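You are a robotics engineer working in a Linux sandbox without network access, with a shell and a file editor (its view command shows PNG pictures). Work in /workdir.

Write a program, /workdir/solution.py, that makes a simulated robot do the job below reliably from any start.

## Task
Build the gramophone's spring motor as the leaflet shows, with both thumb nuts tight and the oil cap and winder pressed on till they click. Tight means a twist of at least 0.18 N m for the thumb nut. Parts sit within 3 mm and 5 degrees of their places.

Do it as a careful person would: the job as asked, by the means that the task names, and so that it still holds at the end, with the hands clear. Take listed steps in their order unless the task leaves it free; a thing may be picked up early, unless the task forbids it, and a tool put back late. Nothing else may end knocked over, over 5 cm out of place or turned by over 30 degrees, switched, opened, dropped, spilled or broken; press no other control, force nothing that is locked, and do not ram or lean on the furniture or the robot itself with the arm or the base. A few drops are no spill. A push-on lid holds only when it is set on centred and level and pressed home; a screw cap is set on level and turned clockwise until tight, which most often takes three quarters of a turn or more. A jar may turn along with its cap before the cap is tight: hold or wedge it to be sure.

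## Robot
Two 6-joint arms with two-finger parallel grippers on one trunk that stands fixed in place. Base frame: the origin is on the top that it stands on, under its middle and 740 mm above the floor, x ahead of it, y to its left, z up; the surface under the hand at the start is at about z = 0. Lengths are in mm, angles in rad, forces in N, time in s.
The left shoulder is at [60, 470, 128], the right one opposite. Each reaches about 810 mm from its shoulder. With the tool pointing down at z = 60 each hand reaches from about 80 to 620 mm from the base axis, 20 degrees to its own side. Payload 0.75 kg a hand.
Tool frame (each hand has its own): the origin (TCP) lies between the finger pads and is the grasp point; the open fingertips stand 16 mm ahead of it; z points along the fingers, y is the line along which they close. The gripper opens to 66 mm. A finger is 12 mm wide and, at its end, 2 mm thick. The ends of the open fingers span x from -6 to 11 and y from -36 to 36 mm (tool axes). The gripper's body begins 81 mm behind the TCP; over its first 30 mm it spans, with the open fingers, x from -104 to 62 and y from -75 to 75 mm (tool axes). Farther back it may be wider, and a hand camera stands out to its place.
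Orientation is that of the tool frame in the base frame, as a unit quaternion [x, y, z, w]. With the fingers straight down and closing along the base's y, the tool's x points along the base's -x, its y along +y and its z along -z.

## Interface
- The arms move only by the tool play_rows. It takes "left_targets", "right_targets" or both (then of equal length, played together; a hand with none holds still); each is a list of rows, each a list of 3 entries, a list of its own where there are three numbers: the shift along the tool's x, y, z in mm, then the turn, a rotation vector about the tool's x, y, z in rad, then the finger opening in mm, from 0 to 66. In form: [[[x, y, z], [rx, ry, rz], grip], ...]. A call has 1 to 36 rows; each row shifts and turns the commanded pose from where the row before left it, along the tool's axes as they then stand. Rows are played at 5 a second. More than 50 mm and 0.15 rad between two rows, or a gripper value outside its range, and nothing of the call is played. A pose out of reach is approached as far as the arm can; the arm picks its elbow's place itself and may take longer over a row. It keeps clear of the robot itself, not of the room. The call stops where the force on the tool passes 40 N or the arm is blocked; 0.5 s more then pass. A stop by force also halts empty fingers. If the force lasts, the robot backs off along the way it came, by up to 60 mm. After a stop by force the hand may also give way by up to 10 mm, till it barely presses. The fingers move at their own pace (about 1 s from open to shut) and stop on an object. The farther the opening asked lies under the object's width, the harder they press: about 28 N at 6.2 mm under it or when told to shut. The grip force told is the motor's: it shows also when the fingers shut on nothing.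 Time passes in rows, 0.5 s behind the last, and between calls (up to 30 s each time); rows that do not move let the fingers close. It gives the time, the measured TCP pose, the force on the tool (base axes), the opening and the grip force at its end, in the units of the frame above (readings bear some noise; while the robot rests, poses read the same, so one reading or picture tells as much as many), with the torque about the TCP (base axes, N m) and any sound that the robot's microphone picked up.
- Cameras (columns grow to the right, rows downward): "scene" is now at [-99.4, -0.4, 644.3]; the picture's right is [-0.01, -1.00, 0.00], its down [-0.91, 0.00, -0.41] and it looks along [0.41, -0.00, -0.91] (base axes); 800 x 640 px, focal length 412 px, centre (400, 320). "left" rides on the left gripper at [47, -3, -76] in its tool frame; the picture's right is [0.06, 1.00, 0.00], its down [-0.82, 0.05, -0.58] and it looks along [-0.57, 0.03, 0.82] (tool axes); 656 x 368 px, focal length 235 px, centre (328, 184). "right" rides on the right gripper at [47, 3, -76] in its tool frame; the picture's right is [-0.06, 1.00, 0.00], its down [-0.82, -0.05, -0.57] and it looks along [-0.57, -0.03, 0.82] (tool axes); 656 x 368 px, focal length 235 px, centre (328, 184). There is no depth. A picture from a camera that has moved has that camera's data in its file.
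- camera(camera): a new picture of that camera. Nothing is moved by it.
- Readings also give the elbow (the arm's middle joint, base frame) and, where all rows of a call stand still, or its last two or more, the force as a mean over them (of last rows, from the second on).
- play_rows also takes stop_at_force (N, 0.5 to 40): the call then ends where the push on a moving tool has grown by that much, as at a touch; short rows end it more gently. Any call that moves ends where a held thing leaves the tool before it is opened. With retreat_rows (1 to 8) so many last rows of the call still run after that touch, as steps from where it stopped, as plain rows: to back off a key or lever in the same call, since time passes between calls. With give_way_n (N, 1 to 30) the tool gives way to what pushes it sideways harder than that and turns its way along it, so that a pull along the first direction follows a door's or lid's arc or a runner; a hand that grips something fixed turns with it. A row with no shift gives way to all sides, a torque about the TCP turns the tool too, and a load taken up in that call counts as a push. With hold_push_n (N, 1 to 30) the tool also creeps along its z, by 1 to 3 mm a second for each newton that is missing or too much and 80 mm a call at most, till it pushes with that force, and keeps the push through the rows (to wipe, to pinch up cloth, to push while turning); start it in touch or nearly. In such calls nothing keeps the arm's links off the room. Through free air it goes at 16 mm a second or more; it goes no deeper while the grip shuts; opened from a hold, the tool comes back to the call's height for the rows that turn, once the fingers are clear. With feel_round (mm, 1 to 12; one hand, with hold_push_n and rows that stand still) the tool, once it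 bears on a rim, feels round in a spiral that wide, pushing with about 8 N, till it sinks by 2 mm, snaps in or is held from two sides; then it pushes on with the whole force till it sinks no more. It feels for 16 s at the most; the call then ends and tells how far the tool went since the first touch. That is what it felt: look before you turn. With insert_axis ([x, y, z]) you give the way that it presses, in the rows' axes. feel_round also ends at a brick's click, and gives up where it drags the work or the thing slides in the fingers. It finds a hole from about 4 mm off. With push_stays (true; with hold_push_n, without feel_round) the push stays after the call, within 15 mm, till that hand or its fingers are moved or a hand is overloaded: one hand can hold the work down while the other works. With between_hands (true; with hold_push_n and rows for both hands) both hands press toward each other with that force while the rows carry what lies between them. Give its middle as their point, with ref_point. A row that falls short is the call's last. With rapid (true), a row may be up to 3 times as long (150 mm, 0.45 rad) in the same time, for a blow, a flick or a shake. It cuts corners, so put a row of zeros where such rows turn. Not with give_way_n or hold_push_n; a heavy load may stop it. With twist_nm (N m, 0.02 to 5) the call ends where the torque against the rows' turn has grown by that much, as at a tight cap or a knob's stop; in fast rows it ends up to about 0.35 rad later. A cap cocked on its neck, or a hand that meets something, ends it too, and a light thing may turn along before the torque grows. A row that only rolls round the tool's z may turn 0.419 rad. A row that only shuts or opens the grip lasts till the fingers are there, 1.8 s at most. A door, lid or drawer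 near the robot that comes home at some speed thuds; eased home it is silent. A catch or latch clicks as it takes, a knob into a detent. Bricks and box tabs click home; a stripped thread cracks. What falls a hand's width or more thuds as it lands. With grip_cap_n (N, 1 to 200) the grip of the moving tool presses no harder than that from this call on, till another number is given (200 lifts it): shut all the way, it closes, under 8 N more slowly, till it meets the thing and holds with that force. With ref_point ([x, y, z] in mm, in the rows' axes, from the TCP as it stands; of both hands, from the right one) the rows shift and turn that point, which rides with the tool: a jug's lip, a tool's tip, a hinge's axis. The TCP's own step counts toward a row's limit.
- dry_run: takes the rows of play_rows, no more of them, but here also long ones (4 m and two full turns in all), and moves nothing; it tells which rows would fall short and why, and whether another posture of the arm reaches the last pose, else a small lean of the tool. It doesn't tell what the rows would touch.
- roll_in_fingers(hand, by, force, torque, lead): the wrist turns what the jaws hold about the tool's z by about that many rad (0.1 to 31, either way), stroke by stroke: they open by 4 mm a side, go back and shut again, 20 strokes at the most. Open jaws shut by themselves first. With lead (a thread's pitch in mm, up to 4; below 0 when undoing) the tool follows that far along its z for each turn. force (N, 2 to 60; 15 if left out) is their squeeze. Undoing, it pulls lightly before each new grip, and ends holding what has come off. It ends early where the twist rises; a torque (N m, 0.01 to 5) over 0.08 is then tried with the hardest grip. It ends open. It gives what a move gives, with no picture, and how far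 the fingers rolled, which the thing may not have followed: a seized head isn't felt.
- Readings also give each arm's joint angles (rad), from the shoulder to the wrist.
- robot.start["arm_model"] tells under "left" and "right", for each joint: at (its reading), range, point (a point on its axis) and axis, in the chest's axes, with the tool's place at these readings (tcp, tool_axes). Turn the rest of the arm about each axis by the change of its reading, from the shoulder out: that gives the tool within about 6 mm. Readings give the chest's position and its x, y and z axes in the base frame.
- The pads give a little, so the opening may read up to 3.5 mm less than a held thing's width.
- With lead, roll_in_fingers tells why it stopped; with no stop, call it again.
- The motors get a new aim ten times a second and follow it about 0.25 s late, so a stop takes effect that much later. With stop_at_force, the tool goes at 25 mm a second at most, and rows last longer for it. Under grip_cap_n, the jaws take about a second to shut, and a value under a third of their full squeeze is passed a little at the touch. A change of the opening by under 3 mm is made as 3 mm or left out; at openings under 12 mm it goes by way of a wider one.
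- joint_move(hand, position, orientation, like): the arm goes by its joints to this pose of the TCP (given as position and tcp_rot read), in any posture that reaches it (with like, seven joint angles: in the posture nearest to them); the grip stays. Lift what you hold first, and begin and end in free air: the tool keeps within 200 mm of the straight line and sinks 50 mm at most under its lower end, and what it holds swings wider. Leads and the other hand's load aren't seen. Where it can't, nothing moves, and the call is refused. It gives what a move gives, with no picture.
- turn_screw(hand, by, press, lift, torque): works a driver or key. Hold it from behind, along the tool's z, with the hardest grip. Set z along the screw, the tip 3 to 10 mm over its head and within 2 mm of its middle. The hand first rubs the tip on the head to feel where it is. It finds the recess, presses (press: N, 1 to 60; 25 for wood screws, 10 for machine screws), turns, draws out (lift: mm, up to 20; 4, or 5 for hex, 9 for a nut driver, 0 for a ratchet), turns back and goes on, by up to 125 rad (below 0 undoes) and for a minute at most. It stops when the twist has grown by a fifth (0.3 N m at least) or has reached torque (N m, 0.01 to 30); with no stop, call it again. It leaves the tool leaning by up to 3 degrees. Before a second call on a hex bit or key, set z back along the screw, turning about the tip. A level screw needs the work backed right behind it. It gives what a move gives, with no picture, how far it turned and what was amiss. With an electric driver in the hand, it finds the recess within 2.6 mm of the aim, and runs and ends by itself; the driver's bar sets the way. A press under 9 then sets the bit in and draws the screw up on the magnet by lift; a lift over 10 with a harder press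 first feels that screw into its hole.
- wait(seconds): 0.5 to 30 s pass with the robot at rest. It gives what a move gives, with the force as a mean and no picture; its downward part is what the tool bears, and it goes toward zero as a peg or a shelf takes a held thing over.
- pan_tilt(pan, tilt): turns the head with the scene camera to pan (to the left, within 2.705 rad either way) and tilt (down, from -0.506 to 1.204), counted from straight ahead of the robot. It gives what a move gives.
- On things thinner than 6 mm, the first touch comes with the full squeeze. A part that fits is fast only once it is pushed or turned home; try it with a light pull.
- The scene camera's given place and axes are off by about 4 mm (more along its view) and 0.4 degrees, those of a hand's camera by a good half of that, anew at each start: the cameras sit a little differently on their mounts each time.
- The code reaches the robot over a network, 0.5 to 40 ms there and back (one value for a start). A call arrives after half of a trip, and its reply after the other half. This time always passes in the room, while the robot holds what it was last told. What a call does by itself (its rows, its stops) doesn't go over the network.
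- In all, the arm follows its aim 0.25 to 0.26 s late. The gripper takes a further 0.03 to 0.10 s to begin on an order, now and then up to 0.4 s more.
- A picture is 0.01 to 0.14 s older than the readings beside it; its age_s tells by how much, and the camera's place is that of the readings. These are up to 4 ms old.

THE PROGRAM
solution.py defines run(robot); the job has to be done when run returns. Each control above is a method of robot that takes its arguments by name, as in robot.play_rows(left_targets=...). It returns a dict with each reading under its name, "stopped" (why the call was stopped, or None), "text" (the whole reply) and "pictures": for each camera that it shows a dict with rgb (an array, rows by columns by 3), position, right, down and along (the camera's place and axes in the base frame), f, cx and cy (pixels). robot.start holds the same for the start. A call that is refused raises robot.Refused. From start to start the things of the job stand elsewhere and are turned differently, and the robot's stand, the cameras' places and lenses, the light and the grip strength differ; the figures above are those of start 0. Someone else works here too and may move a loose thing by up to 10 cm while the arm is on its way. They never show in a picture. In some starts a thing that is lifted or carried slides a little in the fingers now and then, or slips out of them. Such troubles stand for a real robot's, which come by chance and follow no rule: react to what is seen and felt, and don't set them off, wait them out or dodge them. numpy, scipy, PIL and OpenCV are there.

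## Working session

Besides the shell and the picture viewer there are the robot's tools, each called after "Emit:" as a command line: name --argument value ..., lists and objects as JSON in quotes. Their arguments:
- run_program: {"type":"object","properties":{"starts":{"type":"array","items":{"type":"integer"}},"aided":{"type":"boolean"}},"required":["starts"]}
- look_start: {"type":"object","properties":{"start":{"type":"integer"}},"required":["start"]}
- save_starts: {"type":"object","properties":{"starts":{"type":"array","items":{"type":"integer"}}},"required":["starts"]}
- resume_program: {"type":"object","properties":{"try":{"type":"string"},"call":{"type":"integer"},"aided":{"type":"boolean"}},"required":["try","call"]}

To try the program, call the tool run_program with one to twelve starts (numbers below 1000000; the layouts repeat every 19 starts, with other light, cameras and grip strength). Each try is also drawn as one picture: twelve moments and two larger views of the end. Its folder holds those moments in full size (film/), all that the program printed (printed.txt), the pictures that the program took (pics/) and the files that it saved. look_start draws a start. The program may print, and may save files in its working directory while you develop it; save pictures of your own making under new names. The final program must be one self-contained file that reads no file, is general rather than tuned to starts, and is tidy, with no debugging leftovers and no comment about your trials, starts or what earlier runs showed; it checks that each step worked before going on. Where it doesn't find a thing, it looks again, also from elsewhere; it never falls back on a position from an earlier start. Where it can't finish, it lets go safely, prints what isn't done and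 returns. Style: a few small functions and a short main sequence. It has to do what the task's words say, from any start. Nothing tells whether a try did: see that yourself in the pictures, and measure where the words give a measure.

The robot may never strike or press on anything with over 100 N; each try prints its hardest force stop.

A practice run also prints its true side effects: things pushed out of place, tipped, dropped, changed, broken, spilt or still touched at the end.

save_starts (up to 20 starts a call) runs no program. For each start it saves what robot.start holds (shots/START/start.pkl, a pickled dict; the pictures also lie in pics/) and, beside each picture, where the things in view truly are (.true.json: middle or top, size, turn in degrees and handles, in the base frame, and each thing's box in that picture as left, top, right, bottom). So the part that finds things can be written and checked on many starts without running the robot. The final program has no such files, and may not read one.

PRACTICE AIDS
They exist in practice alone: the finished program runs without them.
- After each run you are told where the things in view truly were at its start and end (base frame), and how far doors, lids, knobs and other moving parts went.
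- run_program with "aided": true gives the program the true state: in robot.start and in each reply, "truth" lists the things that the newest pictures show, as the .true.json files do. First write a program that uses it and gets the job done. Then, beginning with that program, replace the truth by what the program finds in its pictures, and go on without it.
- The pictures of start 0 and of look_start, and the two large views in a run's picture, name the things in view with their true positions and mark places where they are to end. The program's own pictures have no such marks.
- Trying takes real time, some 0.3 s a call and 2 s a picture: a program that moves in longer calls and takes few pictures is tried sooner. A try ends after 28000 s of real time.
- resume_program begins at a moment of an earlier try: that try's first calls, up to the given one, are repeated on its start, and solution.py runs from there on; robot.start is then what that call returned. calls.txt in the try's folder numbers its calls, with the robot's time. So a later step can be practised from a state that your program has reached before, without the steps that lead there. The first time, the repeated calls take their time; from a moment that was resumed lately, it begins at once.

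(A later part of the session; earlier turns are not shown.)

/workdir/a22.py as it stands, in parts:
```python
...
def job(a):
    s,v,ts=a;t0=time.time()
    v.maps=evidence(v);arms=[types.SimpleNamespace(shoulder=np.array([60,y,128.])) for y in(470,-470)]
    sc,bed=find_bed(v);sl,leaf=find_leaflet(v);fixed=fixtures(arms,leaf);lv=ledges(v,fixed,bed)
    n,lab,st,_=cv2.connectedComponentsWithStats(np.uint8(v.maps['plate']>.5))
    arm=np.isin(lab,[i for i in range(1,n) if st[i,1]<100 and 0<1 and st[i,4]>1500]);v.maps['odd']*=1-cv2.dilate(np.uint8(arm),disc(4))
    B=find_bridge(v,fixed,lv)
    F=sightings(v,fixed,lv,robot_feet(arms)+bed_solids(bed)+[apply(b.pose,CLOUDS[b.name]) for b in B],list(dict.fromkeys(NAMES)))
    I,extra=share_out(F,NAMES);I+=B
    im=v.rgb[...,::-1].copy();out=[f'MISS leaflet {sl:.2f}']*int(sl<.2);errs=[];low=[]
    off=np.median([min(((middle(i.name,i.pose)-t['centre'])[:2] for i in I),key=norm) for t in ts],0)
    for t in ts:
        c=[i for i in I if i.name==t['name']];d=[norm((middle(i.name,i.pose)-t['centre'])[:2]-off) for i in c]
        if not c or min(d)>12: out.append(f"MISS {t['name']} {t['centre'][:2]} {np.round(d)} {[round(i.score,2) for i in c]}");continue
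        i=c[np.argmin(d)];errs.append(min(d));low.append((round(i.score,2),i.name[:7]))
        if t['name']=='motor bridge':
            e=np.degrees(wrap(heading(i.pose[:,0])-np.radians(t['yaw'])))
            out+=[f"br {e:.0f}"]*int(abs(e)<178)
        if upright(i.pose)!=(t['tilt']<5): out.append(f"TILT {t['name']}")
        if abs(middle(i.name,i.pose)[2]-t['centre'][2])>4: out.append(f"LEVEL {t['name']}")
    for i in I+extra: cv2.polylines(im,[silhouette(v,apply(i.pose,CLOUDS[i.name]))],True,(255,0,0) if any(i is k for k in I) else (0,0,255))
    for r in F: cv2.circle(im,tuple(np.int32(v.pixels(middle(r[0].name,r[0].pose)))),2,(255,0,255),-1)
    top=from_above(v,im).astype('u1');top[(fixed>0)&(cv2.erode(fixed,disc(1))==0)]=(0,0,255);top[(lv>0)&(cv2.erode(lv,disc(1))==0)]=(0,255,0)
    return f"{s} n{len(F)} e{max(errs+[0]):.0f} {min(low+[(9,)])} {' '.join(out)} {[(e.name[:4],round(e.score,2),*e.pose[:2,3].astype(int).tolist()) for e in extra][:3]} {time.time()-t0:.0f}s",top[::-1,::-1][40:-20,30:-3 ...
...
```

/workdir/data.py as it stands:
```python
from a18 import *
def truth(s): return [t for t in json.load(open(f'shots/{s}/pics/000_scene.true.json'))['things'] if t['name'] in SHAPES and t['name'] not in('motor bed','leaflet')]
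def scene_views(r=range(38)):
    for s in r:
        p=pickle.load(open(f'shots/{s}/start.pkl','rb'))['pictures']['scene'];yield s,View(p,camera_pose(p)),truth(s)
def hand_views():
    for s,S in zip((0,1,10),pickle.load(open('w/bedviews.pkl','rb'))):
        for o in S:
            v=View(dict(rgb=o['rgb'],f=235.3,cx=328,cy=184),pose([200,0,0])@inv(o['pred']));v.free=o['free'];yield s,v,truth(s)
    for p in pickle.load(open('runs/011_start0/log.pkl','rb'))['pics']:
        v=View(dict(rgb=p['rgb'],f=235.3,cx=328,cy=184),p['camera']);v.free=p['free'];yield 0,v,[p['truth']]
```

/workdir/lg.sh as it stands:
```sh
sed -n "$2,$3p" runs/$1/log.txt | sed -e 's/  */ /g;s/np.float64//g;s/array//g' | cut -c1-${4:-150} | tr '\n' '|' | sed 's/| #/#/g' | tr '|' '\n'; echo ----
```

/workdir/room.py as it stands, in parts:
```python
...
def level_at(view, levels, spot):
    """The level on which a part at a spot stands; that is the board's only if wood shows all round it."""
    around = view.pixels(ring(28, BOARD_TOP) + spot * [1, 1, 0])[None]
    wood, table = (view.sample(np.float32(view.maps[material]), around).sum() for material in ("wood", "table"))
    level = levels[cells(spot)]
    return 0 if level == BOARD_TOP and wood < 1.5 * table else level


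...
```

```bash
cd /workdir; ./lg.sh 024_start52 1 60 170; sed -i 's/fixed=fixtures(arms,leaf)/fixed=fixtures(robot_feet(arms),leaf)/' a22.py; time python3 a22.py 'range(38)' 2>&1 | cut -c1-200
```

```text
===== brass wheel 2 220
survey 42 [('pillar', [130.0, -334.0, 21.0], 0, 15), ('thumb nut', [196.0, -397.0, 7.0], 0, 16)] [('pillar', ([-17., -38.]))]
reach brass wheel left [114.5 197.6 -0. ] yaw -75.0 lean 0.0 room 4#0
inspect brass wheel [-0.3 0.7 0. 0. 0. 0. ] ['brass w-0:0.78', 'rubber -0:0.45', 'brass w~7:0.37', 'brass w~41:0.32']#1
sight 0.04 [2.3 7.3 0. 0. ]
SETBACK the brass wheel isn't where it was seen
survey 46 [('thumb nut', [196.0, -397.0, 7.0], 0, 16)] [('pillar', ([-18., -49.]))]
reach brass wheel left [ 21.6 168.7 40.5] yaw -180.0 lean 54.43 room 4#2
inspect brass wheel [ 1. -1.5 0. 0. 0. 0. ] ['brass w~41:0.76', 'brass w~7:0.45', 'brass w-0:0.44', 'winder~14:0.37']#3
sight 0.74 [-0. 0.1 0. 0. ]#4
sight 0.58 [-0.1 -0.5 0. 0. ]
closed 13.7 33.3 12.2 [12.6 0.7 6.5]
reach brass wheel right [ 230.6 -109.5 220.6] yaw 66.38 lean 0.0 room 4
giver [ 0.1 -0.1 -0.1]#5
sight 0.7 [-5.1 0.8 0. -0. ]#6
sight 0.67 [-0.3 -0.5 0. -0. ]#7
sight 0.66 [ 0.4 -0.4 0. -0. ]
closed 42.8 33.6 43.8 [ 2.6 -0.5 39.9]
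giver [-0.4 -0.2 0.2] ([-1.0, 0.0, -1.0], 0)#8
in hand 0.54 [-0.5 -0.1 -0. 0. -0. -0. ] ([-3.0, 1.0, -1.0], 1)
bed 0.96 [0.8 0.3 0.9] 0.06
near [-0.1 -0.5 72.5 0. 0.4 0.7] F [-0.7 -3.7 -0.8] 42.8
sunk [-0.6 -1.2 55.7 -1.5 0.9 0.7] F [-0.5 -5.7 0.8] 42.8#9
on axis brass wheel 0.47 [-0.6 -1.2 55.7] [-0.5 -0.2] ([-2.0, 0.0, -2.0], 3)
lowered [ 0. -1.4 30.3 -0.2 0.4 0.1] F [1.4 2.9 1.2] 42.8
lowered [-0.1 -1.5 19.3 -0.1 0. -0. ] F [ 0.3 -1.2 14.8] 42.8#10
on axis brass wheel 0.26 [-0.1 -1.5 19.2] [-0.3 -0.2] ([-2.0, 0.0, -1.0], 1)#11
mounted brass wheel 0.5 [ 1. -0.2] [([200.0, 9.0, 38.0], 0)]
----
0 n42 e6 ((0.42), 'turntab')  [('wind', (0.36), 140, 90)] 17s
1 n60 e4 ((0.4), 'oil cap')  [('oil ', (0.35), 530, -290)] 21s
2 n60 e4 ((0.43), 'turntab')  [('oil ', (0.41), 540, 258), ('pill', (0.36), 273, -173)] 17s
4 n38 e7 ((0.38), 'pillar') LEVEL brass wheel [('ratc', (0.38), 496, -157)] 12s
8 n28 e5 ((0.49), 'governo')  [('pill', (0.37), 550, 215)] 7s
10 n28 e3 ((0.41), 'turntab')  [('pill', (0.38), 517, -226)] 9s
13 n21 e11 ((0.45), 'oil cap') TILT brass wheel LEVEL brass wheel [] 7s
14 n46 e2 ((0.45), 'turntab')  [('pill', (0.35), 306, -305)] 19s
15 n30 e3 ((0.42), 'oil cap') MISS brass wheel [304.0, 329.0] [13.] [(0.72)] [] 9s
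17 n57 e4 ((0.45), 'turntab')  [('ratc', (0.35), 481, -213)] 22s
18 n29 e9 ((0.5), 'pillar') LEVEL governor [] 9s
19 n64 e3 ((0.43), 'turntab')  [('pill', (0.41), 524, -239), ('pill', (0.38), 138, -17), ('wind', (0.37), 136, 103)] 24s
20 n48 e3 ((0.48), 'governo')  [('pill', (0.39), 435, -283), ('pill', (0.37), 474, -258)] 19s
21 n35 e3 ((0.52), 'turntab')  [('pill', (0.4), 278, -168)] 13s
22 n45 e3 ((0.23), 'governo')  [('ratc', (0.35), 497, -307)] 16s
23 n29 e8 ((0.42), 'oil cap') LEVEL brass wheel [] 9s
26 n44 e8 ((0.38), 'turntab')  [('ratc', (0.38), 520, -150)] 15s
27 n32 e8 ((0.51), 'governo')  [('pill', (0.42), 483, -210)] 12s
28 n58 e3 ((0.47), 'turntab')  [('pill', (0.45), 320, -224)] 24s
30 n48 e7 ((0.44), 'turntab')  [('ratc', (0.36), 507, -145)] 16s
32 n56 e3 ((0.45), 'oil cap') MISS brass wheel [290.0, -170.0] [14.] [(0.62)] [('pill', (0.37), 254, -341)] 22s
34 n21 e9 ((0.38), 'oil cap') LEVEL brass wheel [] 7s
36 n56 e3 ((0.45), 'turntab')  [('pill', (0.51), 266, -284), ('pill', (0.45), 265, -268), ('pill', (0.35), 486, -182)] 22s
37 n47 e8 ((0.45), 'pillar') LEVEL governor [] 16s
[42, 60, 60, 29, 38, 37, 20, 58, 28, 24, 28, 24, 64, 21, 46, 30, 42, 57, 29, 64, 48, 35, 45, 29, 41, 34, 44, 32, 58, 35, 48, 47, 56, 40, 21, 45, 56, 47]  17s
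real	4m50.009s
user	8m28.624s
sys	0m2.589s
```

```bash
cd /workdir; sed -i 's/wood < 1.5 \* table/wood < 0.8 * table/; s/if wood shows all round it/if wood shows around it/' room.py; echo 15 > upto.txt; python3 -c "import job"
```

```text
(no output)
```

Emit:
run_program --starts '[56,55,46,51,57,59,61,72,43,47,58,60]' --aided true

```text
start 56: the program ran to its end; ended at 1281 s after 1090 calls; force stops 0; side effects: none; picture: runs/025_start56/film.png
truly, at the start (base frame, mm): fibre wheel middle [260.0, 401.0, 19.0], turned 73.0 degrees; spring barrel middle [164.0, 239.0, 13.0], turned -33.0 degrees; brass wheel middle [352.0, 100.0, 20.0], turned -40.0 degrees; ratchet middle [101.0, 167.0, 8.0], turned 103.0 degrees; governor middle [304.0, 268.0, 32.0], turned -148.0 degrees; motor bridge middle [305.0, -275.0, 27.0], turned -85.0 degrees; pillar middle [378.0, 6.0, 21.0], turned 81.0 degrees; rubber cushion middle [313.0, 35.0, 5.0], turned -32.0 degrees; pillar middle [318.0, -67.0, 21.0], turned -55.0 degrees; rubber cushion middle [175.0, -250.0, 5.0], turned 49.0 degrees; turntable hub middle [25.0, -122.0, 9.0], turned -45.0 degrees; thumb nut middle [76.0, -303.0, 7.0], turned 180.0 degrees; thumb nut middle [55.0, -255.0, 7.0], turned -165.0 degrees; oil cap middle [128.0, -298.0, 9.0], turned -170.0 degrees; winder middle [169.0, -176.0, 9.0], turned -32.0 degrees; leaflet middle [514.0, -70.0, 133.0], turned -88.0 degrees
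truly, at the end (base frame, mm): fibre wheel middle [200.0, -23.0, 37.0], turned -1.0 degrees; spring barrel middle [200.0, 45.0, 31.0], turned -63.0 degrees; brass wheel middle [200.0, 9.0, 38.0], turned -82.0 degrees; governor middle [199.0, -55.0, 38.0], turned 157.0 degrees; motor bridge middle [200.0, 1.0, 64.0], turned -90.0 degrees; pillar middle [200.0, 90.0, 39.0], turned 21.0 degrees; pillar middle [200.0, -90.0, 39.0], turned -23.0 degrees; rubber cushion middle [200.0, -90.0, 73.0], turned 67.0 degrees; turntable hub middle [200.0, -23.0, 77.0], turned 30.0 degrees; thumb nut middle [200.0, -90.0, 84.0], turned -161.0 degrees; thumb nut middle [200.0, 90.0, 84.0], turned 108.0 degrees; oil cap middle [200.0, -53.0, 78.0], turned -154.0 degrees; winder middle [200.0, 45.0, 89.0], turned 90.0 degrees; bridge rest middle [305.0, -275.0, 11.0], turned -85.0 degrees; wheel board middle [274.0, 229.0, 13.0], turned -85.0 degrees; mug middle [570.0, -530.0, 48.0], turned -78.0 degrees

start 55: the program ran to its end; ended at 1315 s after 1107 calls; force stops 0; side effects: none; picture: runs/025_start55/film.png
truly, at the start (base frame, mm): fibre wheel middle [111.0, 309.0, 19.0], turned -115.0 degrees; spring barrel middle [33.0, 219.0, 13.0], turned -122.0 degrees; brass wheel middle [314.0, 298.0, 20.0], turned 116.0 degrees; ratchet middle [93.0, 112.0, 8.0], turned 127.0 degrees; governor middle [364.0, 141.0, 20.0], turned -172.0 degrees; motor bridge middle [285.0, -265.0, 27.0], turned -90.0 degrees; pillar middle [53.0, -110.0, 21.0], turned 36.0 degrees; rubber cushion middle [148.0, -254.0, 5.0], turned -90.0 degrees; pillar middle [112.0, -206.0, 21.0], turned -12.0 degrees; rubber cushion middle [88.0, -248.0, 5.0], turned 59.0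 degrees; turntable hub middle [291.0, 95.0, 9.0], turned -112.0 degrees; thumb nut middle [358.0, -42.0, 7.0], turned -8.0 degrees; thumb nut middle [9.0, -237.0, 7.0], turned 131.0 degrees; oil cap middle [308.0, 47.0, 9.0], turned 49.0 degrees; winder middle [95.0, -2.0, 9.0], turned -11.0 degrees; leaflet middle [507.0, -17.0, 133.0], turned -89.0 degrees
truly, at the end (base frame, mm): fibre wheel middle [200.0, -23.0, 37.0], turned -132.0 degrees; spring barrel middle [200.0, 45.0, 31.0], turned -122.0 degrees; brass wheel middle [200.0, 9.0, 38.0], turned 56.0 degrees; governor middle [200.0, -56.0, 38.0], turned -176.0 degrees; motor bridge middle [200.0, 0.0, 64.0], turned -90.0 degrees; pillar middle [200.0, 90.0, 39.0], turned -22.0 degrees; rubber cushion middle [200.0, -90.0, 73.0], turned -69.0 degrees; pillar middle [200.0, -90.0, 39.0], turned 4.0 degrees; turntable hub middle [200.0, -23.0, 77.0], turned -172.0 degrees; thumb nut middle [200.0, 90.0, 84.0], turned -99.0 degrees; thumb nut middle [200.0, -90.0, 84.0], turned 88.0 degrees; oil cap middle [200.0, -53.0, 78.0], turned 19.0 degrees; winder middle [200.0, 45.0, 89.0], turned 90.0 degrees; bridge rest middle [285.0, -265.0, 11.0], turned -90.0 degrees; wheel board middle [219.0, 239.0, 13.0], turned -115.0 degrees; mug middle [570.0, -530.0, 48.0], turned -78.0 degrees
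SETBACK winder the hands can't meet

start 46: the program ran to its end; ended at 1695 s after 1295 calls; force stops 0; side effects: none; picture: runs/025_start46/film.png
truly, at the start (base frame, mm): fibre wheel middle [329.0, 70.0, 19.0], turned -62.0 degrees; spring barrel middle [177.0, 212.0, 13.0], turned 92.0 degrees; brass wheel middle [45.0, 204.0, 20.0], turned 115.0 degrees; ratchet middle [67.0, 182.0, 8.0], turned 171.0 degrees; governor middle [345.0, 279.0, 20.0], turned -115.0 degrees; motor bridge middle [269.0, -284.0, 27.0], turned -89.0 degrees; pillar middle [318.0, -60.0, 21.0], turned -74.0 degrees; rubber cushion middle [105.0, -197.0, 5.0], turned 116.0 degrees; pillar middle [359.0, -313.0, 21.0], turned 66.0 degrees; rubber cushion middle [55.0, 69.0, 5.0], turned -37.0 degrees; turntable hub middle [130.0, 345.0, 9.0], turned -131.0 degrees; thumb nut middle [170.0, -159.0, 7.0], turned 128.0 degrees; thumb nut middle [320.0, -122.0, 7.0], turned 64.0 degrees; oil cap middle [203.0, -239.0, 9.0], turned -3.0 degrees; winder middle [80.0, -58.0, 9.0], turned -92.0 degrees; wheel board middle [280.0, 245.0, 13.0], turned -90.0 degrees
truly, at the end (base frame, mm): fibre wheel middle [200.0, -23.0, 37.0], turned -92.0 degrees; spring barrel middle [200.0, 45.0, 31.0], turned 63.0 degrees; brass wheel middle [200.0, 9.0, 38.0], turned 165.0 degrees; governor middle [201.0, -56.0, 38.0], turned -157.0 degrees; motor bridge middle [200.0, 0.0, 64.0], turned -90.0 degrees; pillar middle [200.0, 90.0, 39.0], turned -114.0 degrees; pillar middle [200.0, -90.0, 39.0], turned 114.0 degrees; turntable hub middle [200.0, -23.0, 77.0], turned 21.0 degrees; thumb nut middle [200.0, -90.0, 84.0], turned 112.0 degrees; thumb nut middle [200.0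, 90.0, 84.0], turned 8.0 degrees; oil cap middle [200.0, -53.0, 78.0], turned 87.0 degrees; winder middle [200.0, 45.0, 89.0], turned 90.0 degrees; bridge rest middle [269.0, -284.0, 11.0], turned -89.0 degrees; wheel board middle [280.0, 245.0, 13.0], turned -90.0 degrees; mug middle [570.0, -530.0, 48.0], turned -78.0 degrees
SETBACK thumb nut stopped in row 3 (left hand): the held thing left the tool; the comman
SETBACK winder the hands can't meet

start 51: the program ran to its end; ended at 1402 s after 1221 calls; force stops 0; side effects: none; picture: runs/025_start51/film.png
truly, at the start (base frame, mm): fibre wheel middle [200.0, 299.0, 19.0], turned 86.0 degrees; spring barrel middle [321.0, -26.0, 13.0], turned -143.0 degrees; brass wheel middle [290.0, -170.0, 15.0], turned -134.0 degrees; ratchet middle [66.0, 65.0, 8.0], turned -62.0 degrees; governor middle [200.0, 155.0, 32.0], turned 12.0 degrees; motor bridge middle [281.0, -365.0, 27.0], turned -79.0 degrees; pillar middle [42.0, -221.0, 21.0], turned 98.0 degrees; rubber cushion middle [301.0, -97.0, 5.0], turned -108.0 degrees; pillar middle [376.0, -286.0, 21.0], turned 108.0 degrees; rubber cushion middle [84.0, -284.0, 5.0], turned 42.0 degrees; turntable hub middle [111.0, -205.0, 9.0], turned -77.0 degrees; thumb nut middle [177.0, -252.0, 7.0], turned -41.0 degrees; thumb nut middle [323.0, -179.0, 7.0], turned -177.0 degrees; oil cap middle [96.0, -41.0, 9.0], turned 175.0 degrees; winder middle [44.0, -86.0, 9.0], turned 96.0 degrees; motor bed middle [200.0, -100.0, 48.0], turned -90.0 degrees
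truly, at the end (base frame, mm): fibre wheel middle [200.0, -123.0, 37.0], turned 106.0 degrees; spring barrel middle [200.0, -55.0, 31.0], turned -113.0 degrees; brass wheel middle [200.0, -91.0, 38.0], turned 144.0 degrees; governor middle [201.0, -156.0, 38.0], turned -159.0 degrees; motor bridge middle [200.0, -100.0, 64.0], turned -90.0 degrees; pillar middle [200.0, -10.0, 39.0], turned 99.0 degrees; pillar middle [200.0, -190.0, 39.0], turned 138.0 degrees; rubber cushion middle [200.0, -190.0, 73.0], turned 40.0 degrees; turntable hub middle [200.0, -123.0, 77.0], turned -2.0 degrees; thumb nut middle [200.0, -190.0, 84.0], turned -45.0 degrees; thumb nut middle [200.0, -10.0, 84.0], turned 138.0 degrees; oil cap middle [200.0, -153.0, 78.0], turned -96.0 degrees; winder middle [200.0, -55.0, 89.0], turned 90.0 degrees; bridge rest middle [281.0, -365.0, 11.0], turned -79.0 degrees; mug middle [570.0, -630.0, 48.0], turned -78.0 degrees; wheel board middle [199.0, 109.0, 13.0], turned -96.0 degrees
SETBACK governor the governor isn't where it was seen

start 57: the program ran to its end; ended at 1277 s after 1062 calls; force stops 0; side effects: none; picture: runs/025_start57/film.png
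truly, at the start (base frame, mm): fibre wheel middle [18.0, 273.0, 19.0], turned 120.0 degrees; spring barrel middle [96.0, 95.0, 13.0], turned -15.0 degrees; brass wheel middle [282.0, 345.0, 20.0], turned -173.0 degrees; ratchet middle [161.0, 238.0, 8.0], turned -18.0 degrees; governor middle [363.0, 176.0, 20.0], turned 136.0 degrees; motor bridge middle [266.0, -257.0, 27.0], turned -87.0 degrees; pillar middle [89.0, -235.0, 21.0], turned -4.0 degrees; rubber cushion middle [197.0, -339.0, 5.0], turned -19.0 degrees; pillar middle [131.0, -220.0, 21.0], turned -170.0 degrees; rubber cushion middle [388.0, -223.0, 5.0], turned -20.0 degrees; turntable hub middle [311.0, 86.0, 9.0], turned -33.0 degrees; thumb nut middle [136.0, -349.0, 7.0], turned -10.0 degrees; thumb nut middle [391.0, -21.0, 7.0], turned 88.0 degrees; oil cap middle [131.0, -309.0, 9.0], turned -166.0 degrees; winder middle [138.0, -161.0, 9.0], turned -103.0 degrees; wheel board middle [280.0, 245.0, 13.0], turned -90.0 degrees
truly, at the end (base frame, mm): fibre wheel middle [200.0, -23.0, 37.0], turned 134.0 degrees; spring barrel middle [200.0, 45.0, 31.0], turned -45.0 degrees; brass wheel middle [200.0, 9.0, 38.0], turned 128.0 degrees; motor bridge middle [200.0, 0.0, 64.0], turned -90.0 degrees; pillar middle [199.0, -90.0, 39.0], turned -4.0 degrees; rubber cushion middle [200.0, -90.0, 73.0], turned 66.0 degrees; pillar middle [200.0, 90.0, 39.0], turned 158.0 degrees; turntable hub middle [200.0, -23.0, 77.0], turned -64.0 degrees; thumb nut middle [200.0, -90.0, 84.0], turned -81.0 degrees; thumb nut middle [200.0, 90.0, 84.0], turned -59.0 degrees; oil cap middle [200.0, -53.0, 78.0], turned -136.0 degrees; winder middle [200.0, 45.0, 89.0], turned 92.0 degrees; bridge rest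 middle [266.0, -257.0, 11.0], turned -87.0 degrees; wheel board middle [280.0, 245.0, 13.0], turned -90.0 degrees; mug middle [570.0, -530.0, 48.0], turned -78.0 degrees

start 59: the program ran to its end; ended at 1353 s after 1096 calls; force stops 0; side effects: none; picture: runs/025_start59/film.png
truly, at the start (base frame, mm): fibre wheel middle [84.0, 312.0, 19.0], turned 46.0 degrees; spring barrel middle [196.0, 275.0, 13.0], turned -99.0 degrees; brass wheel middle [277.0, 318.0, 32.0], turned -138.0 degrees; ratchet middle [455.0, 390.0, 8.0], turned 3.0 degrees; governor middle [354.0, 220.0, 20.0], turned -93.0 degrees; motor bridge middle [298.0, -146.0, 27.0], turned -89.0 degrees; pillar middle [-4.0, -249.0, 21.0], turned 155.0 degrees; rubber cushion middle [176.0, -300.0, 5.0], turned -150.0 degrees; pillar middle [109.0, -151.0, 21.0], turned -140.0 degrees; rubber cushion middle [380.0, -153.0, 5.0], turned 127.0 degrees; turntable hub middle [326.0, 87.0, 9.0], turned 43.0 degrees; thumb nut middle [68.0, -196.0, 7.0], turned -67.0 degrees; thumb nut middle [131.0, -237.0, 7.0], turned -16.0 degrees; oil cap middle [108.0, 100.0, 9.0], turned 64.0 degrees; winder middle [36.0, 159.0, 9.0], turned -53.0 degrees; wheel board middle [280.0, 345.0, 13.0], turned -90.0 degrees
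truly, at the end (base frame, mm): fibre wheel middle [200.0, 77.0, 37.0], turned 31.0 degrees; spring barrel middle [200.0, 145.0, 31.0], turned -175.0 degrees; brass wheel middle [200.0, 109.0, 38.0], turned 162.0 degrees; governor middle [202.0, 45.0, 38.0], turned -140.0 degrees; motor bridge middle [200.0, 100.0, 64.0], turned -90.0 degrees; pillar middle [200.0, 10.0, 39.0], turned 166.0 degrees; rubber cushion middle [200.0, 10.0, 73.0], turned 114.0 degrees; pillar middle [200.0, 190.0, 39.0], turned 178.0 degrees; turntable hub middle [200.0, 77.0, 77.0], turned 13.0 degrees; thumb nut middle [200.0, 190.0, 84.0], turned -151.0 degrees; thumb nut middle [200.0, 10.0, 84.0], turned -28.0 degrees; oil cap middle [200.0, 47.0, 78.0], turned 153.0 degrees; winder middle [200.0, 145.0, 89.0], turned 90.0 degrees; wheel board middle [280.0, 345.0, 13.0], turned -90.0 degrees; mug middle [570.0, -430.0, 48.0], turned -78.0 degrees; bridge rest middle [298.0, -146.0, 11.0], turned -89.0 degrees

start 61: the program ran to its end; ended at 1230 s after 1028 calls; force stops 0; side effects: none; picture: runs/025_start61/film.png
truly, at the start (base frame, mm): fibre wheel middle [57.0, 289.0, 19.0], turned 77.0 degrees; spring barrel middle [150.0, 250.0, 13.0], turned -134.0 degrees; brass wheel middle [290.0, 173.0, 32.0], turned 109.0 degrees; ratchet middle [100.0, -31.0, 8.0], turned 42.0 degrees; governor middle [51.0, 219.0, 20.0], turned -154.0 degrees; motor bridge middle [195.0, -251.0, 27.0], turned -99.0 degrees; pillar middle [398.0, -46.0, 21.0], turned -158.0 degrees; rubber cushion middle [390.0, 60.0, 5.0], turned 130.0 degrees; pillar middle [99.0, -172.0, 21.0], turned 179.0 degrees; rubber cushion middle [18.0, -191.0, 5.0], turned 11.0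 degrees; turntable hub middle [328.0, -53.0, 9.0], turned -63.0 degrees; thumb nut middle [104.0, -234.0, 7.0], turned -142.0 degrees; thumb nut middle [80.0, -114.0, 7.0], turned -27.0 degrees; oil cap middle [341.0, 36.0, 9.0], turned -46.0 degrees; winder middle [34.0, -281.0, 9.0], turned -142.0 degrees; leaflet middle [533.0, 39.0, 133.0], turned -91.0 degrees
truly, at the end (base frame, mm): fibre wheel middle [200.0, -23.0, 37.0], turned 78.0 degrees; spring barrel middle [200.0, 45.0, 31.0], turned -148.0 degrees; brass wheel middle [199.0, 9.0, 38.0], turned 65.0 degrees; governor middle [201.0, -56.0, 38.0], turned -159.0 degrees; motor bridge middle [200.0, 0.0, 64.0], turned -90.0 degrees; pillar middle [200.0, 90.0, 39.0], turned 87.0 degrees; pillar middle [200.0, -90.0, 39.0], turned -156.0 degrees; rubber cushion middle [200.0, -90.0, 73.0], turned -24.0 degrees; turntable hub middle [200.0, -23.0, 77.0], turned -32.0 degrees; thumb nut middle [200.0, -90.0, 84.0], turned -156.0 degrees; thumb nut middle [200.0, 90.0, 84.0], turned -138.0 degrees; oil cap middle [200.0, -53.0, 78.0], turned -75.0 degrees; winder middle [200.0, 45.0, 89.0], turned 90.0 degrees; wheel board middle [283.0, 239.0, 13.0], turned -73.0 degrees; bridge rest middle [195.0, -251.0, 11.0], turned -99.0 degrees; mug middle [570.0, -530.0, 48.0], turned -78.0 degrees

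start 72: the program ran to its end; ended at 1305 s after 1144 calls; force stops 0; side effects: none; picture: runs/025_start72/film.png
truly, at the start (base frame, mm): fibre wheel middle [82.0, 141.0, 19.0], turned -162.0 degrees; spring barrel middle [193.0, 183.0, 13.0], turned -133.0 degrees; brass wheel middle [304.0, 329.0, 32.0], turned -154.0 degrees; ratchet middle [287.0, 152.0, 8.0], turned -123.0 degrees; governor middle [66.0, 277.0, 20.0], turned 55.0 degrees; motor bridge middle [295.0, -276.0, 27.0], turned -90.0 degrees; pillar middle [109.0, -343.0, 21.0], turned 92.0 degrees; rubber cushion middle [360.0, -245.0, 5.0], turned 114.0 degrees; pillar middle [20.0, -102.0, 21.0], turned -94.0 degrees; rubber cushion middle [284.0, -127.0, 5.0], turned -23.0 degrees; turntable hub middle [373.0, -46.0, 9.0], turned -51.0 degrees; thumb nut middle [103.0, -97.0, 7.0], turned -60.0 degrees; thumb nut middle [325.0, 12.0, 7.0], turned 76.0 degrees; oil cap middle [19.0, -198.0, 9.0], turned -49.0 degrees; winder middle [326.0, 81.0, 9.0], turned 161.0 degrees; leaflet middle [513.0, 43.0, 133.0], turned -90.0 degrees
truly, at the end (base frame, mm): fibre wheel middle [200.0, -23.0, 37.0], turned -163.0 degrees; spring barrel middle [200.0, 45.0, 31.0], turned -163.0 degrees; brass wheel middle [200.0, 9.0, 38.0], turned 146.0 degrees; governor middle [197.0, -52.0, 38.0], turned 65.0 degrees; motor bridge middle [199.0, 0.0, 64.0], turned -90.0 degrees; pillar middle [200.0, -90.0, 39.0], turned 112.0 degrees; pillar middle [200.0, 90.0, 39.0], turned -135.0 degrees; turntable hub middle [200.0, -23.0, 77.0], turned -111.0 degrees; thumb nut middle [200.0, -90.0, 84.0], turned -30.0 degrees; thumb nut middle [200.0, 90.0, 84.0], turned 14.0 degrees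; oil cap middle [200.0, -53.0, 78.0], turned -66.0 degrees; winder middle [200.0, 45.0, 89.0], turned 90.0 degrees; bridge rest middle [295.0, -276.0, 11.0], turned -90.0 degrees; wheel board middle [322.0, 264.0, 13.0], turned -88.0 degrees; mug middle [570.0, -530.0, 48.0], turned -78.0 degrees

start 43: the program ran to its end; ended at 1219 s after 1056 calls; force stops 0; side effects: none; picture: runs/025_start43/film.png
truly, at the start (base frame, mm): fibre wheel middle [49.0, 169.0, 19.0], turned -95.0 degrees; spring barrel middle [228.0, 375.0, 13.0], turned 84.0 degrees; brass wheel middle [359.0, 199.0, 20.0], turned 120.0 degrees; ratchet middle [335.0, -6.0, 8.0], turned -86.0 degrees; governor middle [120.0, 345.0, 20.0], turned -11.0 degrees; motor bridge middle [337.0, -275.0, 27.0], turned -76.0 degrees; pillar middle [380.0, 52.0, 21.0], turned 71.0 degrees; rubber cushion middle [313.0, -124.0, 5.0], turned 21.0 degrees; pillar middle [205.0, -280.0, 21.0], turned -46.0 degrees; rubber cushion middle [224.0, -358.0, 5.0], turned -171.0 degrees; turntable hub middle [180.0, 172.0, 9.0], turned -15.0 degrees; thumb nut middle [297.0, -78.0, 7.0], turned -11.0 degrees; thumb nut middle [3.0, -147.0, 7.0], turned 9.0 degrees; oil cap middle [274.0, 143.0, 9.0], turned -16.0 degrees; winder middle [81.0, -285.0, 9.0], turned 20.0 degrees; leaflet middle [523.0, 45.0, 133.0], turned -94.0 degrees
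truly, at the end (base frame, mm): fibre wheel middle [200.0, -23.0, 37.0], turned -94.0 degrees; spring barrel middle [200.0, 45.0, 31.0], turned 27.0 degrees; brass wheel middle [200.0, 9.0, 38.0], turned 75.0 degrees; governor middle [197.0, -53.0, 38.0], turned 87.0 degrees; motor bridge middle [200.0, 0.0, 64.0], turned -90.0 degrees; pillar middle [200.0, 90.0, 39.0], turned 67.0 degrees; pillar middle [200.0, -90.0, 39.0], turned -2.0 degrees; rubber cushion middle [200.0, -90.0, 73.0], turned -114.0 degrees; turntable hub middle [200.0, -23.0, 77.0], turned -60.0 degrees; thumb nut middle [200.0, 90.0, 84.0], turned -41.0 degrees; thumb nut middle [200.0, -90.0, 84.0], turned -66.0 degrees; oil cap middle [200.0, -53.0, 78.0], turned -23.0 degrees; winder middle [200.0, 45.0, 89.0], turned 89.0 degrees; bridge rest middle [337.0, -275.0, 11.0], turned -76.0 degrees; wheel board middle [280.0, 245.0, 13.0], turned -90.0 degrees; mug middle [570.0, -530.0, 48.0], turned -78.0 degrees
SETBACK spring barrel stopped in row 1 (left hand): the held thing left the tool; the comman

start 47: the program ran to its end; ended at 2048 s after 1758 calls; force stops 0; side effects: none; picture: runs/025_start47/film.png
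truly, at the start (base frame, mm): fibre wheel middle [62.0, 177.0, 19.0], turned -162.0 degrees; spring barrel middle [175.0, 268.0, 13.0], turned 63.0 degrees; brass wheel middle [329.0, 272.0, 20.0], turned -61.0 degrees; governor middle [90.0, -8.0, 20.0], turned -7.0 degrees; motor bridge middle [334.0, -284.0, 27.0], turned -93.0 degrees; pillar middle [309.0, -142.0, 21.0], turned -81.0 degrees; rubber cushion middle [17.0, -197.0, 5.0], turned 123.0 degrees; pillar middle [259.0, -156.0, 21.0], turned -141.0 degrees; rubber cushion middle [59.0, -299.0, 5.0], turned 82.0 degrees; turntable hub middle [41.0, -78.0, 9.0], turned -93.0 degrees; thumb nut middle [292.0, 58.0, 7.0], turned 78.0 degrees; thumb nut middle [98.0, -181.0, 7.0], turned 109.0 degrees; oil cap middle [166.0, -392.0, 9.0], turned -10.0 degrees; winder middle [149.0, -316.0, 9.0], turned -57.0 degrees; leaflet middle [506.0, 81.0, 133.0], turned -97.0 degrees; wheel board middle [276.0, 212.0, 13.0], turned -89.0 degrees
truly, at the end (base frame, mm): fibre wheel middle [200.0, -23.0, 37.0], turned -162.0 degrees; spring barrel middle [200.0, 45.0, 31.0], turned 35.0 degrees; brass wheel middle [200.0, 9.0, 38.0], turned -121.0 degrees; governor middle [202.0, -55.0, 38.0], turned -112.0 degrees; motor bridge middle [200.0, 0.0, 64.0], turned -90.0 degrees; pillar middle [200.0, 90.0, 39.0], turned -114.0 degrees; pillar middle [200.0, -90.0, 39.0], turned 157.0 degrees; rubber cushion middle [199.0, -90.0, 73.0], turned 67.0 degrees; turntable hub middle [200.0, -23.0, 77.0], turned -122.0 degrees; thumb nut middle [200.0, 90.0, 84.0], turned -24.0 degrees; thumb nut middle [200.0, -90.0, 84.0], turned 93.0 degrees; oil cap middle [200.0, -53.0, 78.0], turned -78.0 degrees; winder middle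 [200.0, 45.0, 89.0], turned 91.0 degrees; bridge rest middle [334.0, -284.0, 11.0], turned -93.0 degrees; wheel board middle [276.0, 212.0, 13.0], turned -89.0 degrees; mug middle [570.0, -530.0, 48.0], turned -78.0 degrees
SETBACK pillar stopped in row 1 (right hand): the held thing left the tool; the comma
SETBACK pillar it can't be seen or got at

start 58: the program ran to its end; ended at 1551 s after 1156 calls; force stops 0; side effects: none; picture: runs/025_start58/film.png
truly, at the start (base frame, mm): fibre wheel middle [207.0, 266.0, 19.0], turned 59.0 degrees; spring barrel middle [100.0, 314.0, 13.0], turned -39.0 degrees; brass wheel middle [39.0, 133.0, 20.0], turned -128.0 degrees; ratchet middle [109.0, 132.0, 8.0], turned -93.0 degrees; governor middle [291.0, 275.0, 20.0], turned -69.0 degrees; motor bridge middle [286.0, -266.0, 27.0], turned -90.0 degrees; pillar middle [126.0, -191.0, 21.0], turned -102.0 degrees; rubber cushion middle [187.0, -285.0, 5.0], turned 7.0 degrees; pillar middle [111.0, 43.0, 21.0], turned -89.0 degrees; rubber cushion middle [349.0, -171.0, 5.0], turned 4.0 degrees; turntable hub middle [204.0, 147.0, 9.0], turned 96.0 degrees; thumb nut middle [130.0, -279.0, 7.0], turned -105.0 degrees; thumb nut middle [305.0, -114.0, 7.0], turned -9.0 degrees; oil cap middle [74.0, -272.0, 9.0], turned -8.0 degrees; winder middle [213.0, -183.0, 9.0], turned 73.0 degrees; leaflet middle [498.0, -88.0, 133.0], turned -92.0 degrees
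truly, at the end (base frame, mm): fibre wheel middle [200.0, -23.0, 37.0], turned 30.0 degrees; spring barrel middle [200.0, 45.0, 31.0], turned -53.0 degrees; brass wheel middle [200.0, 9.0, 38.0], turned -159.0 degrees; governor middle [203.0, -54.0, 38.0], turned -112.0 degrees; motor bridge middle [199.0, 1.0, 64.0], turned -90.0 degrees; pillar middle [199.0, -90.0, 39.0], turned -82.0 degrees; rubber cushion middle [199.0, -90.0, 73.0], turned 31.0 degrees; pillar middle [200.0, 90.0, 39.0], turned -100.0 degrees; turntable hub middle [199.0, -23.0, 77.0], turned 78.0 degrees; thumb nut middle [200.0, -90.0, 84.0], turned -92.0 degrees; thumb nut middle [200.0, 90.0, 84.0], turned -73.0 degrees; oil cap middle [200.0, -53.0, 78.0], turned -9.0 degrees; winder middle [200.0, 45.0, 89.0], turned 90.0 degrees; bridge rest middle [286.0, -266.0, 11.0], turned -90.0 degrees; wheel board middle [334.0, 243.0, 13.0], turned -89.0 degrees; mug middle [570.0, -530.0, 48.0], turned -78.0 degrees
SETBACK pillar stopped in row 3 (left hand): the held thing left the tool; the comman

start 60: the program ran to its end; ended at 1392 s after 1116 calls; force stops 0; side effects: none; picture: runs/025_start60/film.png
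truly, at the start (base frame, mm): fibre wheel middle [58.0, 160.0, 19.0], turned -75.0 degrees; spring barrel middle [194.0, 241.0, 13.0], turned -173.0 degrees; brass wheel middle [351.0, 278.0, 20.0], turned 28.0 degrees; ratchet middle [84.0, 89.0, 8.0], turned -50.0 degrees; governor middle [313.0, 138.0, 9.0], turned 162.0 degrees; motor bridge middle [336.0, -248.0, 27.0], turned -92.0 degrees; pillar middle [91.0, 28.0, 21.0], turned 110.0 degrees; rubber cushion middle [232.0, -237.0, 5.0], turned 50.0 degrees; pillar middle [48.0, -255.0, 21.0], turned -111.0 degrees; rubber cushion middle [161.0, -354.0, 5.0], turned 92.0 degrees; turntable hub middle [147.0, 350.0, 9.0], turned 74.0 degrees; thumb nut middle [315.0, -1.0, 7.0], turned 102.0 degrees; thumb nut middle [187.0, -303.0, 7.0], turned -76.0 degrees; oil cap middle [293.0, 56.0, 9.0], turned 125.0 degrees; winder middle [168.0, -182.0, 9.0], turned 171.0 degrees; motor bed middle [200.0, 0.0, 48.0], turned -90.0 degrees
truly, at the end (base frame, mm): fibre wheel middle [200.0, -23.0, 37.0], turned -75.0 degrees; spring barrel middle [200.0, 45.0, 31.0], turned 141.0 degrees; brass wheel middle [200.0, 9.0, 38.0], turned -33.0 degrees; ratchet middle [200.0, 45.0, 51.0], turned -50.0 degrees; governor middle [203.0, -52.0, 38.0], turned -67.0 degrees; motor bridge middle [200.0, 1.0, 65.0], turned -90.0 degrees; pillar middle [200.0, 90.0, 39.0], turned 96.0 degrees; rubber cushion middle [212.0, 103.0, 74.0], turned -112.0 degrees; pillar middle [200.0, -90.0, 39.0], turned -113.0 degrees; rubber cushion middle [200.0, 90.0, 81.0], turned 22.0 degrees; turntable hub middle [147.0, 350.0, 9.0], turned 74.0 degrees; thumb nut middle [316.0, -87.0, 7.0], turned 93.0 degrees; thumb nut middle [187.0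, -303.0, 7.0], turned -76.0 degrees; oil cap middle [106.0, 3.0, 9.0], turned 128.0 degrees; winder middle [168.0, -182.0, 9.0], turned 171.0 degrees; motor bed middle [200.0, 0.0, 48.0], turned -90.0 degrees
SETBACK rubber cushion it isn't on its post
   ~~~~~~~~~^^^^^^^^
  File "/workdir/job.py", line 812, in carry_out
    raise Setback(f"{step.name} on post {step.post + 1}: {trouble or 'it never got into the right hand'}")
core.Setback: rubber cushion on post 6: it never got into the right hand
```

```bash
cd /workdir; python3 rep.py 025 | cut -c1-170 | grep -v "left the tool"; n=$(grep -n "===== rubber cushion 0" runs/025_start60/log.txt | cut -d: -f1); ./lg.sh 025_start60 $n $((n+75)) 190
```

```text
runs/025_start43 twist ['6/0.29', '6/0.29'] ['calib 1.0', 'snap:winder', 'snap:oil ca'] relays 3 peers 0 felt 4 gaveup 2
     winder 1: in hand 0.45 [-0.7 0.3 -0. 0. -0. 0. ] ([-1.0, -0.0, 4.0], 0)
runs/025_start46 twist ['8/0.31', '6/0.32'] ['calib 0.66', 'snap:winder', 'snap:oil ca'] relays 6 peers 0 felt 3 gaveup 0
     winder 1 L424: SETBACK the hands can't meet
runs/025_start47 twist ['6/0.3', '7/0.3'] ['calib 0.72', 'snap:winder', 'snap:oil ca'] relays 6 peers 22 felt 1 gaveup 0
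     pillar 5 L218: NO ROOM pillar [ -83.3 -405.9 9. ] 0.43
     pillar 5 L222: NO ROOM pillar [ 220.3 -126.7 9. ] 0.42
     pillar 5 L237: NO ROOM pillar [ 219.9 -126.7 9. ] 0.44
     pillar 5 L238: SETBACK it can't be seen or got at
     pillar 5 L240: NO ROOM pillar [ -83. -405.4 9. ] 0.45
     pillar 5 L244: NO ROOM pillar [ 220.3 -126.7 9. ] 0.42
     winder 1: in hand 0.46 [ 0.5 0.1 0. 0. 0. -0. ] ([-5.0, -2.0, -6.0], 1)
runs/025_start51 twist ['7/0.3', '6/0.3'] ['calib 0.51', 'snap:winder', 'snap:oil ca'] relays 4 peers 0 felt 2 gaveup 1
     brass wheel 2: in hand 0.4 [-3.6 -0.1 -0. -0. 0. -0. ] ([-0.0, 0.0, 4.0], 0)
     governor 4 L168: SETBACK the governor isn't where it was seen
runs/025_start55 twist ['6/0.29', '6/0.28'] ['calib 0.85', 'snap:winder', 'snap:oil ca'] relays 4 peers 1 felt 3 gaveup 3
     winder 1 L373: SETBACK the hands can't meet
runs/025_start56 twist ['7/0.31', '6/0.3'] ['calib 1.21', 'snap:winder', 'snap:oil ca'] relays 2 peers 0 felt 2 gaveup 2
runs/025_start57 twist ['6/0.29', '6/0.34'] ['calib 1.01', 'snap:winder', 'snap:oil ca'] relays 4 peers 0 felt 4 gaveup 1
     rubber cushion 0: in hand 0.51 [ 0.3 -0.6 -0. 0. 0. 0. ] ([-2.0, 3.0, -0.0], 16)
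runs/025_start58 twist ['7/0.33', '7/0.3'] ['calib 0.67', 'snap:winder', 'snap:oil ca'] relays 3 peers 0 felt 1 gaveup 0
runs/025_start59 twist ['6/0.29', '6/0.29'] ['calib 0.53', 'snap:winder', 'snap:oil ca'] relays 7 peers 0 felt 1 gaveup 2
     pillar 5: in hand 0.65 [-4. 0.1 -0. -0. -0. -0. ] ([-2.0, 2.0, 5.0], 0)
runs/025_start60 twist [] ['calib 0.92'] relays 16 peers 7 felt 2 gaveup 0
     rubber cushion 0 L260: SETBACK it isn't on its post
     rubber cushion 5 L327: NO ROOM rubber cushion [261.5 3.8 0. ] 0.52
     rubber cushion 5 L339: NO ROOM rubber cushion [261.5 3.8 0. ] 0.52
     rubber cushion 5 L353: NO ROOM rubber cushion [261.5 3.8 0. ] 0.52
     rubber cushion 5 L367: NO ROOM rubber cushion [261.5 3.8 0. ] 0.52
     rubber cushion 5 L381: NO ROOM rubber cushion [261.5 3.8 0. ] 0.52
     rubber cushion 5 L397: NO ROOM rubber cushion [261.5 3.8 0. ] 0.52
     rubber cushion 5 L411: NO ROOM rubber cushion [261.5 3.8 0. ] 0.52
     rubber cushion 5 L425: NO ROOM rubber cushion [261.5 3.8 0. ] 0.52
     rubber cushion 5 L439: NO ROOM rubber cushion [261.5 3.8 0. ] 0.52
     rubber cushion 5 L453: NO ROOM rubber cushion [261.5 3.8 0. ] 0.52
     rubber cushion 5 L467: NO ROOM rubber cushion [261.5 3.8 0. ] 0.52
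     rubber cushion 5 L481: NO ROOM rubber cushion [261.5 3.8 0. ] 0.52
     rubber cushion 5 L495: NO ROOM rubber cushion [261.5 3.8 0. ] 0.52
     rubber cushion 5 L509: NO ROOM rubber cushion [261.5 3.8 0. ] 0.52
     rubber cushion 5 L522: Traceback (most recent call last):
runs/025_start61 twist ['6/0.29', '7/0.28'] ['calib 0.48', 'snap:winder', 'snap:oil ca'] relays 2 peers 0 felt 2 gaveup 0
runs/025_start72 twist ['7/0.29', '6/0.29'] ['calib 1.02', 'snap:winder', 'snap:oil ca'] relays 3 peers 1 felt 6 gaveup 3
     governor 4: in hand 0.47 [-0.6 -1.4 0. -0. 0.1 21.4] ([3.0, -0.0, -1.0], 0)
===== rubber cushion 0 428
survey 24 [] []
reach rubber cushion right [ 231.9 -240.4 -0. ] yaw 60.0 lean 0.0 room 4#73
inspect rubber cushion [-0.9 0.4 0. 0. 0. 0. ] ['rubber -0:0.94', 'oil cap0:0.36', 'thumb n-0:0.29', 'turntab-0:0.22']#74
sight 0.96 [-0.2 0.8 0. 0. ]
 push 3 [ 233. -236.1 16.1] [ 0.4 -0.5 9.4] 
table at 0.32#75
sight 0.92 [-0.3 -0.1 0. 0. ]
closed 16.8 16.0 16 [ 3.3 0.4 19.3]
set aside rubber cushion [105. 0. 0.]
 down [105.6 0.4 -2.1] [0.5 1.4 8.9]
survey 24 [] []
reach rubber cushion left [103.1 -2.2 -0. ] yaw 30.0 lean 0.0 room 4#76
inspect rubber cushion [-0.5 -1.1 0. 0. 0. 0. ] ['rubber -0:0.94', 'oil cap0:0.37', 'thumb n-0:0.27', 'turntab-0:0.21']#77
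sight 0.95 [0.2 0.4 0. 0. ]
 push 3 [105.7 -1.4 15.9] [-0.4 -0.5 5.1] 
table at 0.15#78
sight 0.89 [ 0.7 -0. -0. 0. ]
closed 16.3 15.7 16 [ 3. -0.1 18.3]#79
in hand 0.5 [ 0.4 -0.1 0. 0. 0. 0. ] ([1.0, 3.0, -1.0], 0)
bed 1.0 [-0.2 -0.4 -0.8] -0.11
near [ 0.3 -0.1 93.8 -0. 0.1 -0.1] F [ 0.6 -1.5 0.2] 16.3
sunk [ 2. 1. 90.2 0.6 -0.1 -0.1] F [-0.6 3.4 15.7] 16.3
 push 4 [214.3 94.2 95.8] [ 0.3 2.1 -0.9] it sank and bears again, or is held from two sides; the comm
felt [15.2 10.2 77.6 1.5 0.3 -0.3] F [ 0.5 -1.6 -1.9] 16.3#80
on axis rubber cushion 0.54 [15.2 10.2 77.6] [ 0.4 -0.1] ([1.0, 2.0, -0.0], 2)
lowered [15.4 10.2 77.6 0.5 -0.4 0.7] F [ 1.1 17.5 30. ] 16.3
 push 4 [209.8 96.8 89.9] [-0.5 0. -0.2] it sank and bears again, or is held from two sides; the comm
lowered [11.1 12.5 71.7 0.9 -0.4 0.5] F [-4.3 26.2 18.3] 16.3#81
on axis rubber cushion 0.58 [10.8 12.7 71.8] [0.2 0.2] ([0.0, 3.0, -0.0], 2)#82
mounted rubber cushion 0.37 [ 9.1 10.2] [([211.0, 103.0, 74.0], 0)]
SETBACK it isn't on its post
survey 23 [('rubber cushion', [211.0, 103.0, 74.0], 0, 458)] []
reach rubber cushion right [ 160.9 -357.9 -0. ] yaw 45.0 lean 0.0 room 4#83
inspect rubber cushion [-0.9 0.1 0. 0. 0. 0. ] ['rubber -0:0.98', 'oil cap0:0.37', 'thumb n-0:0.32', 'turntab-0:0.23']#84
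sight 0.98 [0.2 0.9 0. 0. ]
 push 3 [ 163.2 -354.4 18.4] [-0.4 1. 3.6] 
table at 2.62#85
sight 0.95 [0.3 0.9 0. 0. ]
closed 17.5 16.0 16 [ 1.9 0.4 20.5]
set aside rubber cushion [105. 0. 0.]
 down [104.6 0.1 -0.8] [ 0.2 -1.7 11.9]
survey 20 [('rubber cushion', [211.0, 103.0, 74.0], 0, 141)] []
reach rubber cushion left [105.4 -0.6 -0. ] yaw -45.0 lean 0.0 room 3#86
inspect rubber cushion [ 0. -0. 0. 0. 0. 0.] ['rubber -0:0.95', 'oil cap0:0.39', 'thumb n-0:0.35', 'turntab-0:0.27']#87
sight 0.94 [-0.3 -0.5 0. 0. ]
 push 3 [107.3 -4.2 15.9] [ 0. -1.7 2.6] 
table at 0.15#88
sight 0.9 [ 0. -0.1 0. 0. ]
closed 16.3 15.3 16 [ 3.5 0. 17.4]#89
in hand 0.51 [-0.5 -0.1 -0. -0. -0. 0. ] ([1.0, 1.0, -2.0], 1)
bed 0.98 [-0.2 -0.8 0.2] -0.24
near [-0.3 -0.4 94.6 -0. -0. 0.1] F [ 0.6 -3.3 0.6] 16.3
sunk [-0.2 -1.1 89.4 0.4 0.1 0.2] F [-0.5 4. 14.1] 16.3
 push 4 [198.9 84.2 94.6] [-0.7 1.3 2.9] it sank and bears again, or is held from two sides; the comm
felt [ 0. 0.7 77.4 1.3 0.4 -0.1] F [-0.3 -1.1 1.8] 17.7#90
on axis rubber cushion 0.48 [ 0. 0.7 77.4] [-0.5 -0.1] ([1.0, 2.0, 0.0], 8)
lowered [ 0.3 0. 76.5 -0.8 -0.4 -0.1] F [-2.7 7.2 15.5] 17.9
----
```

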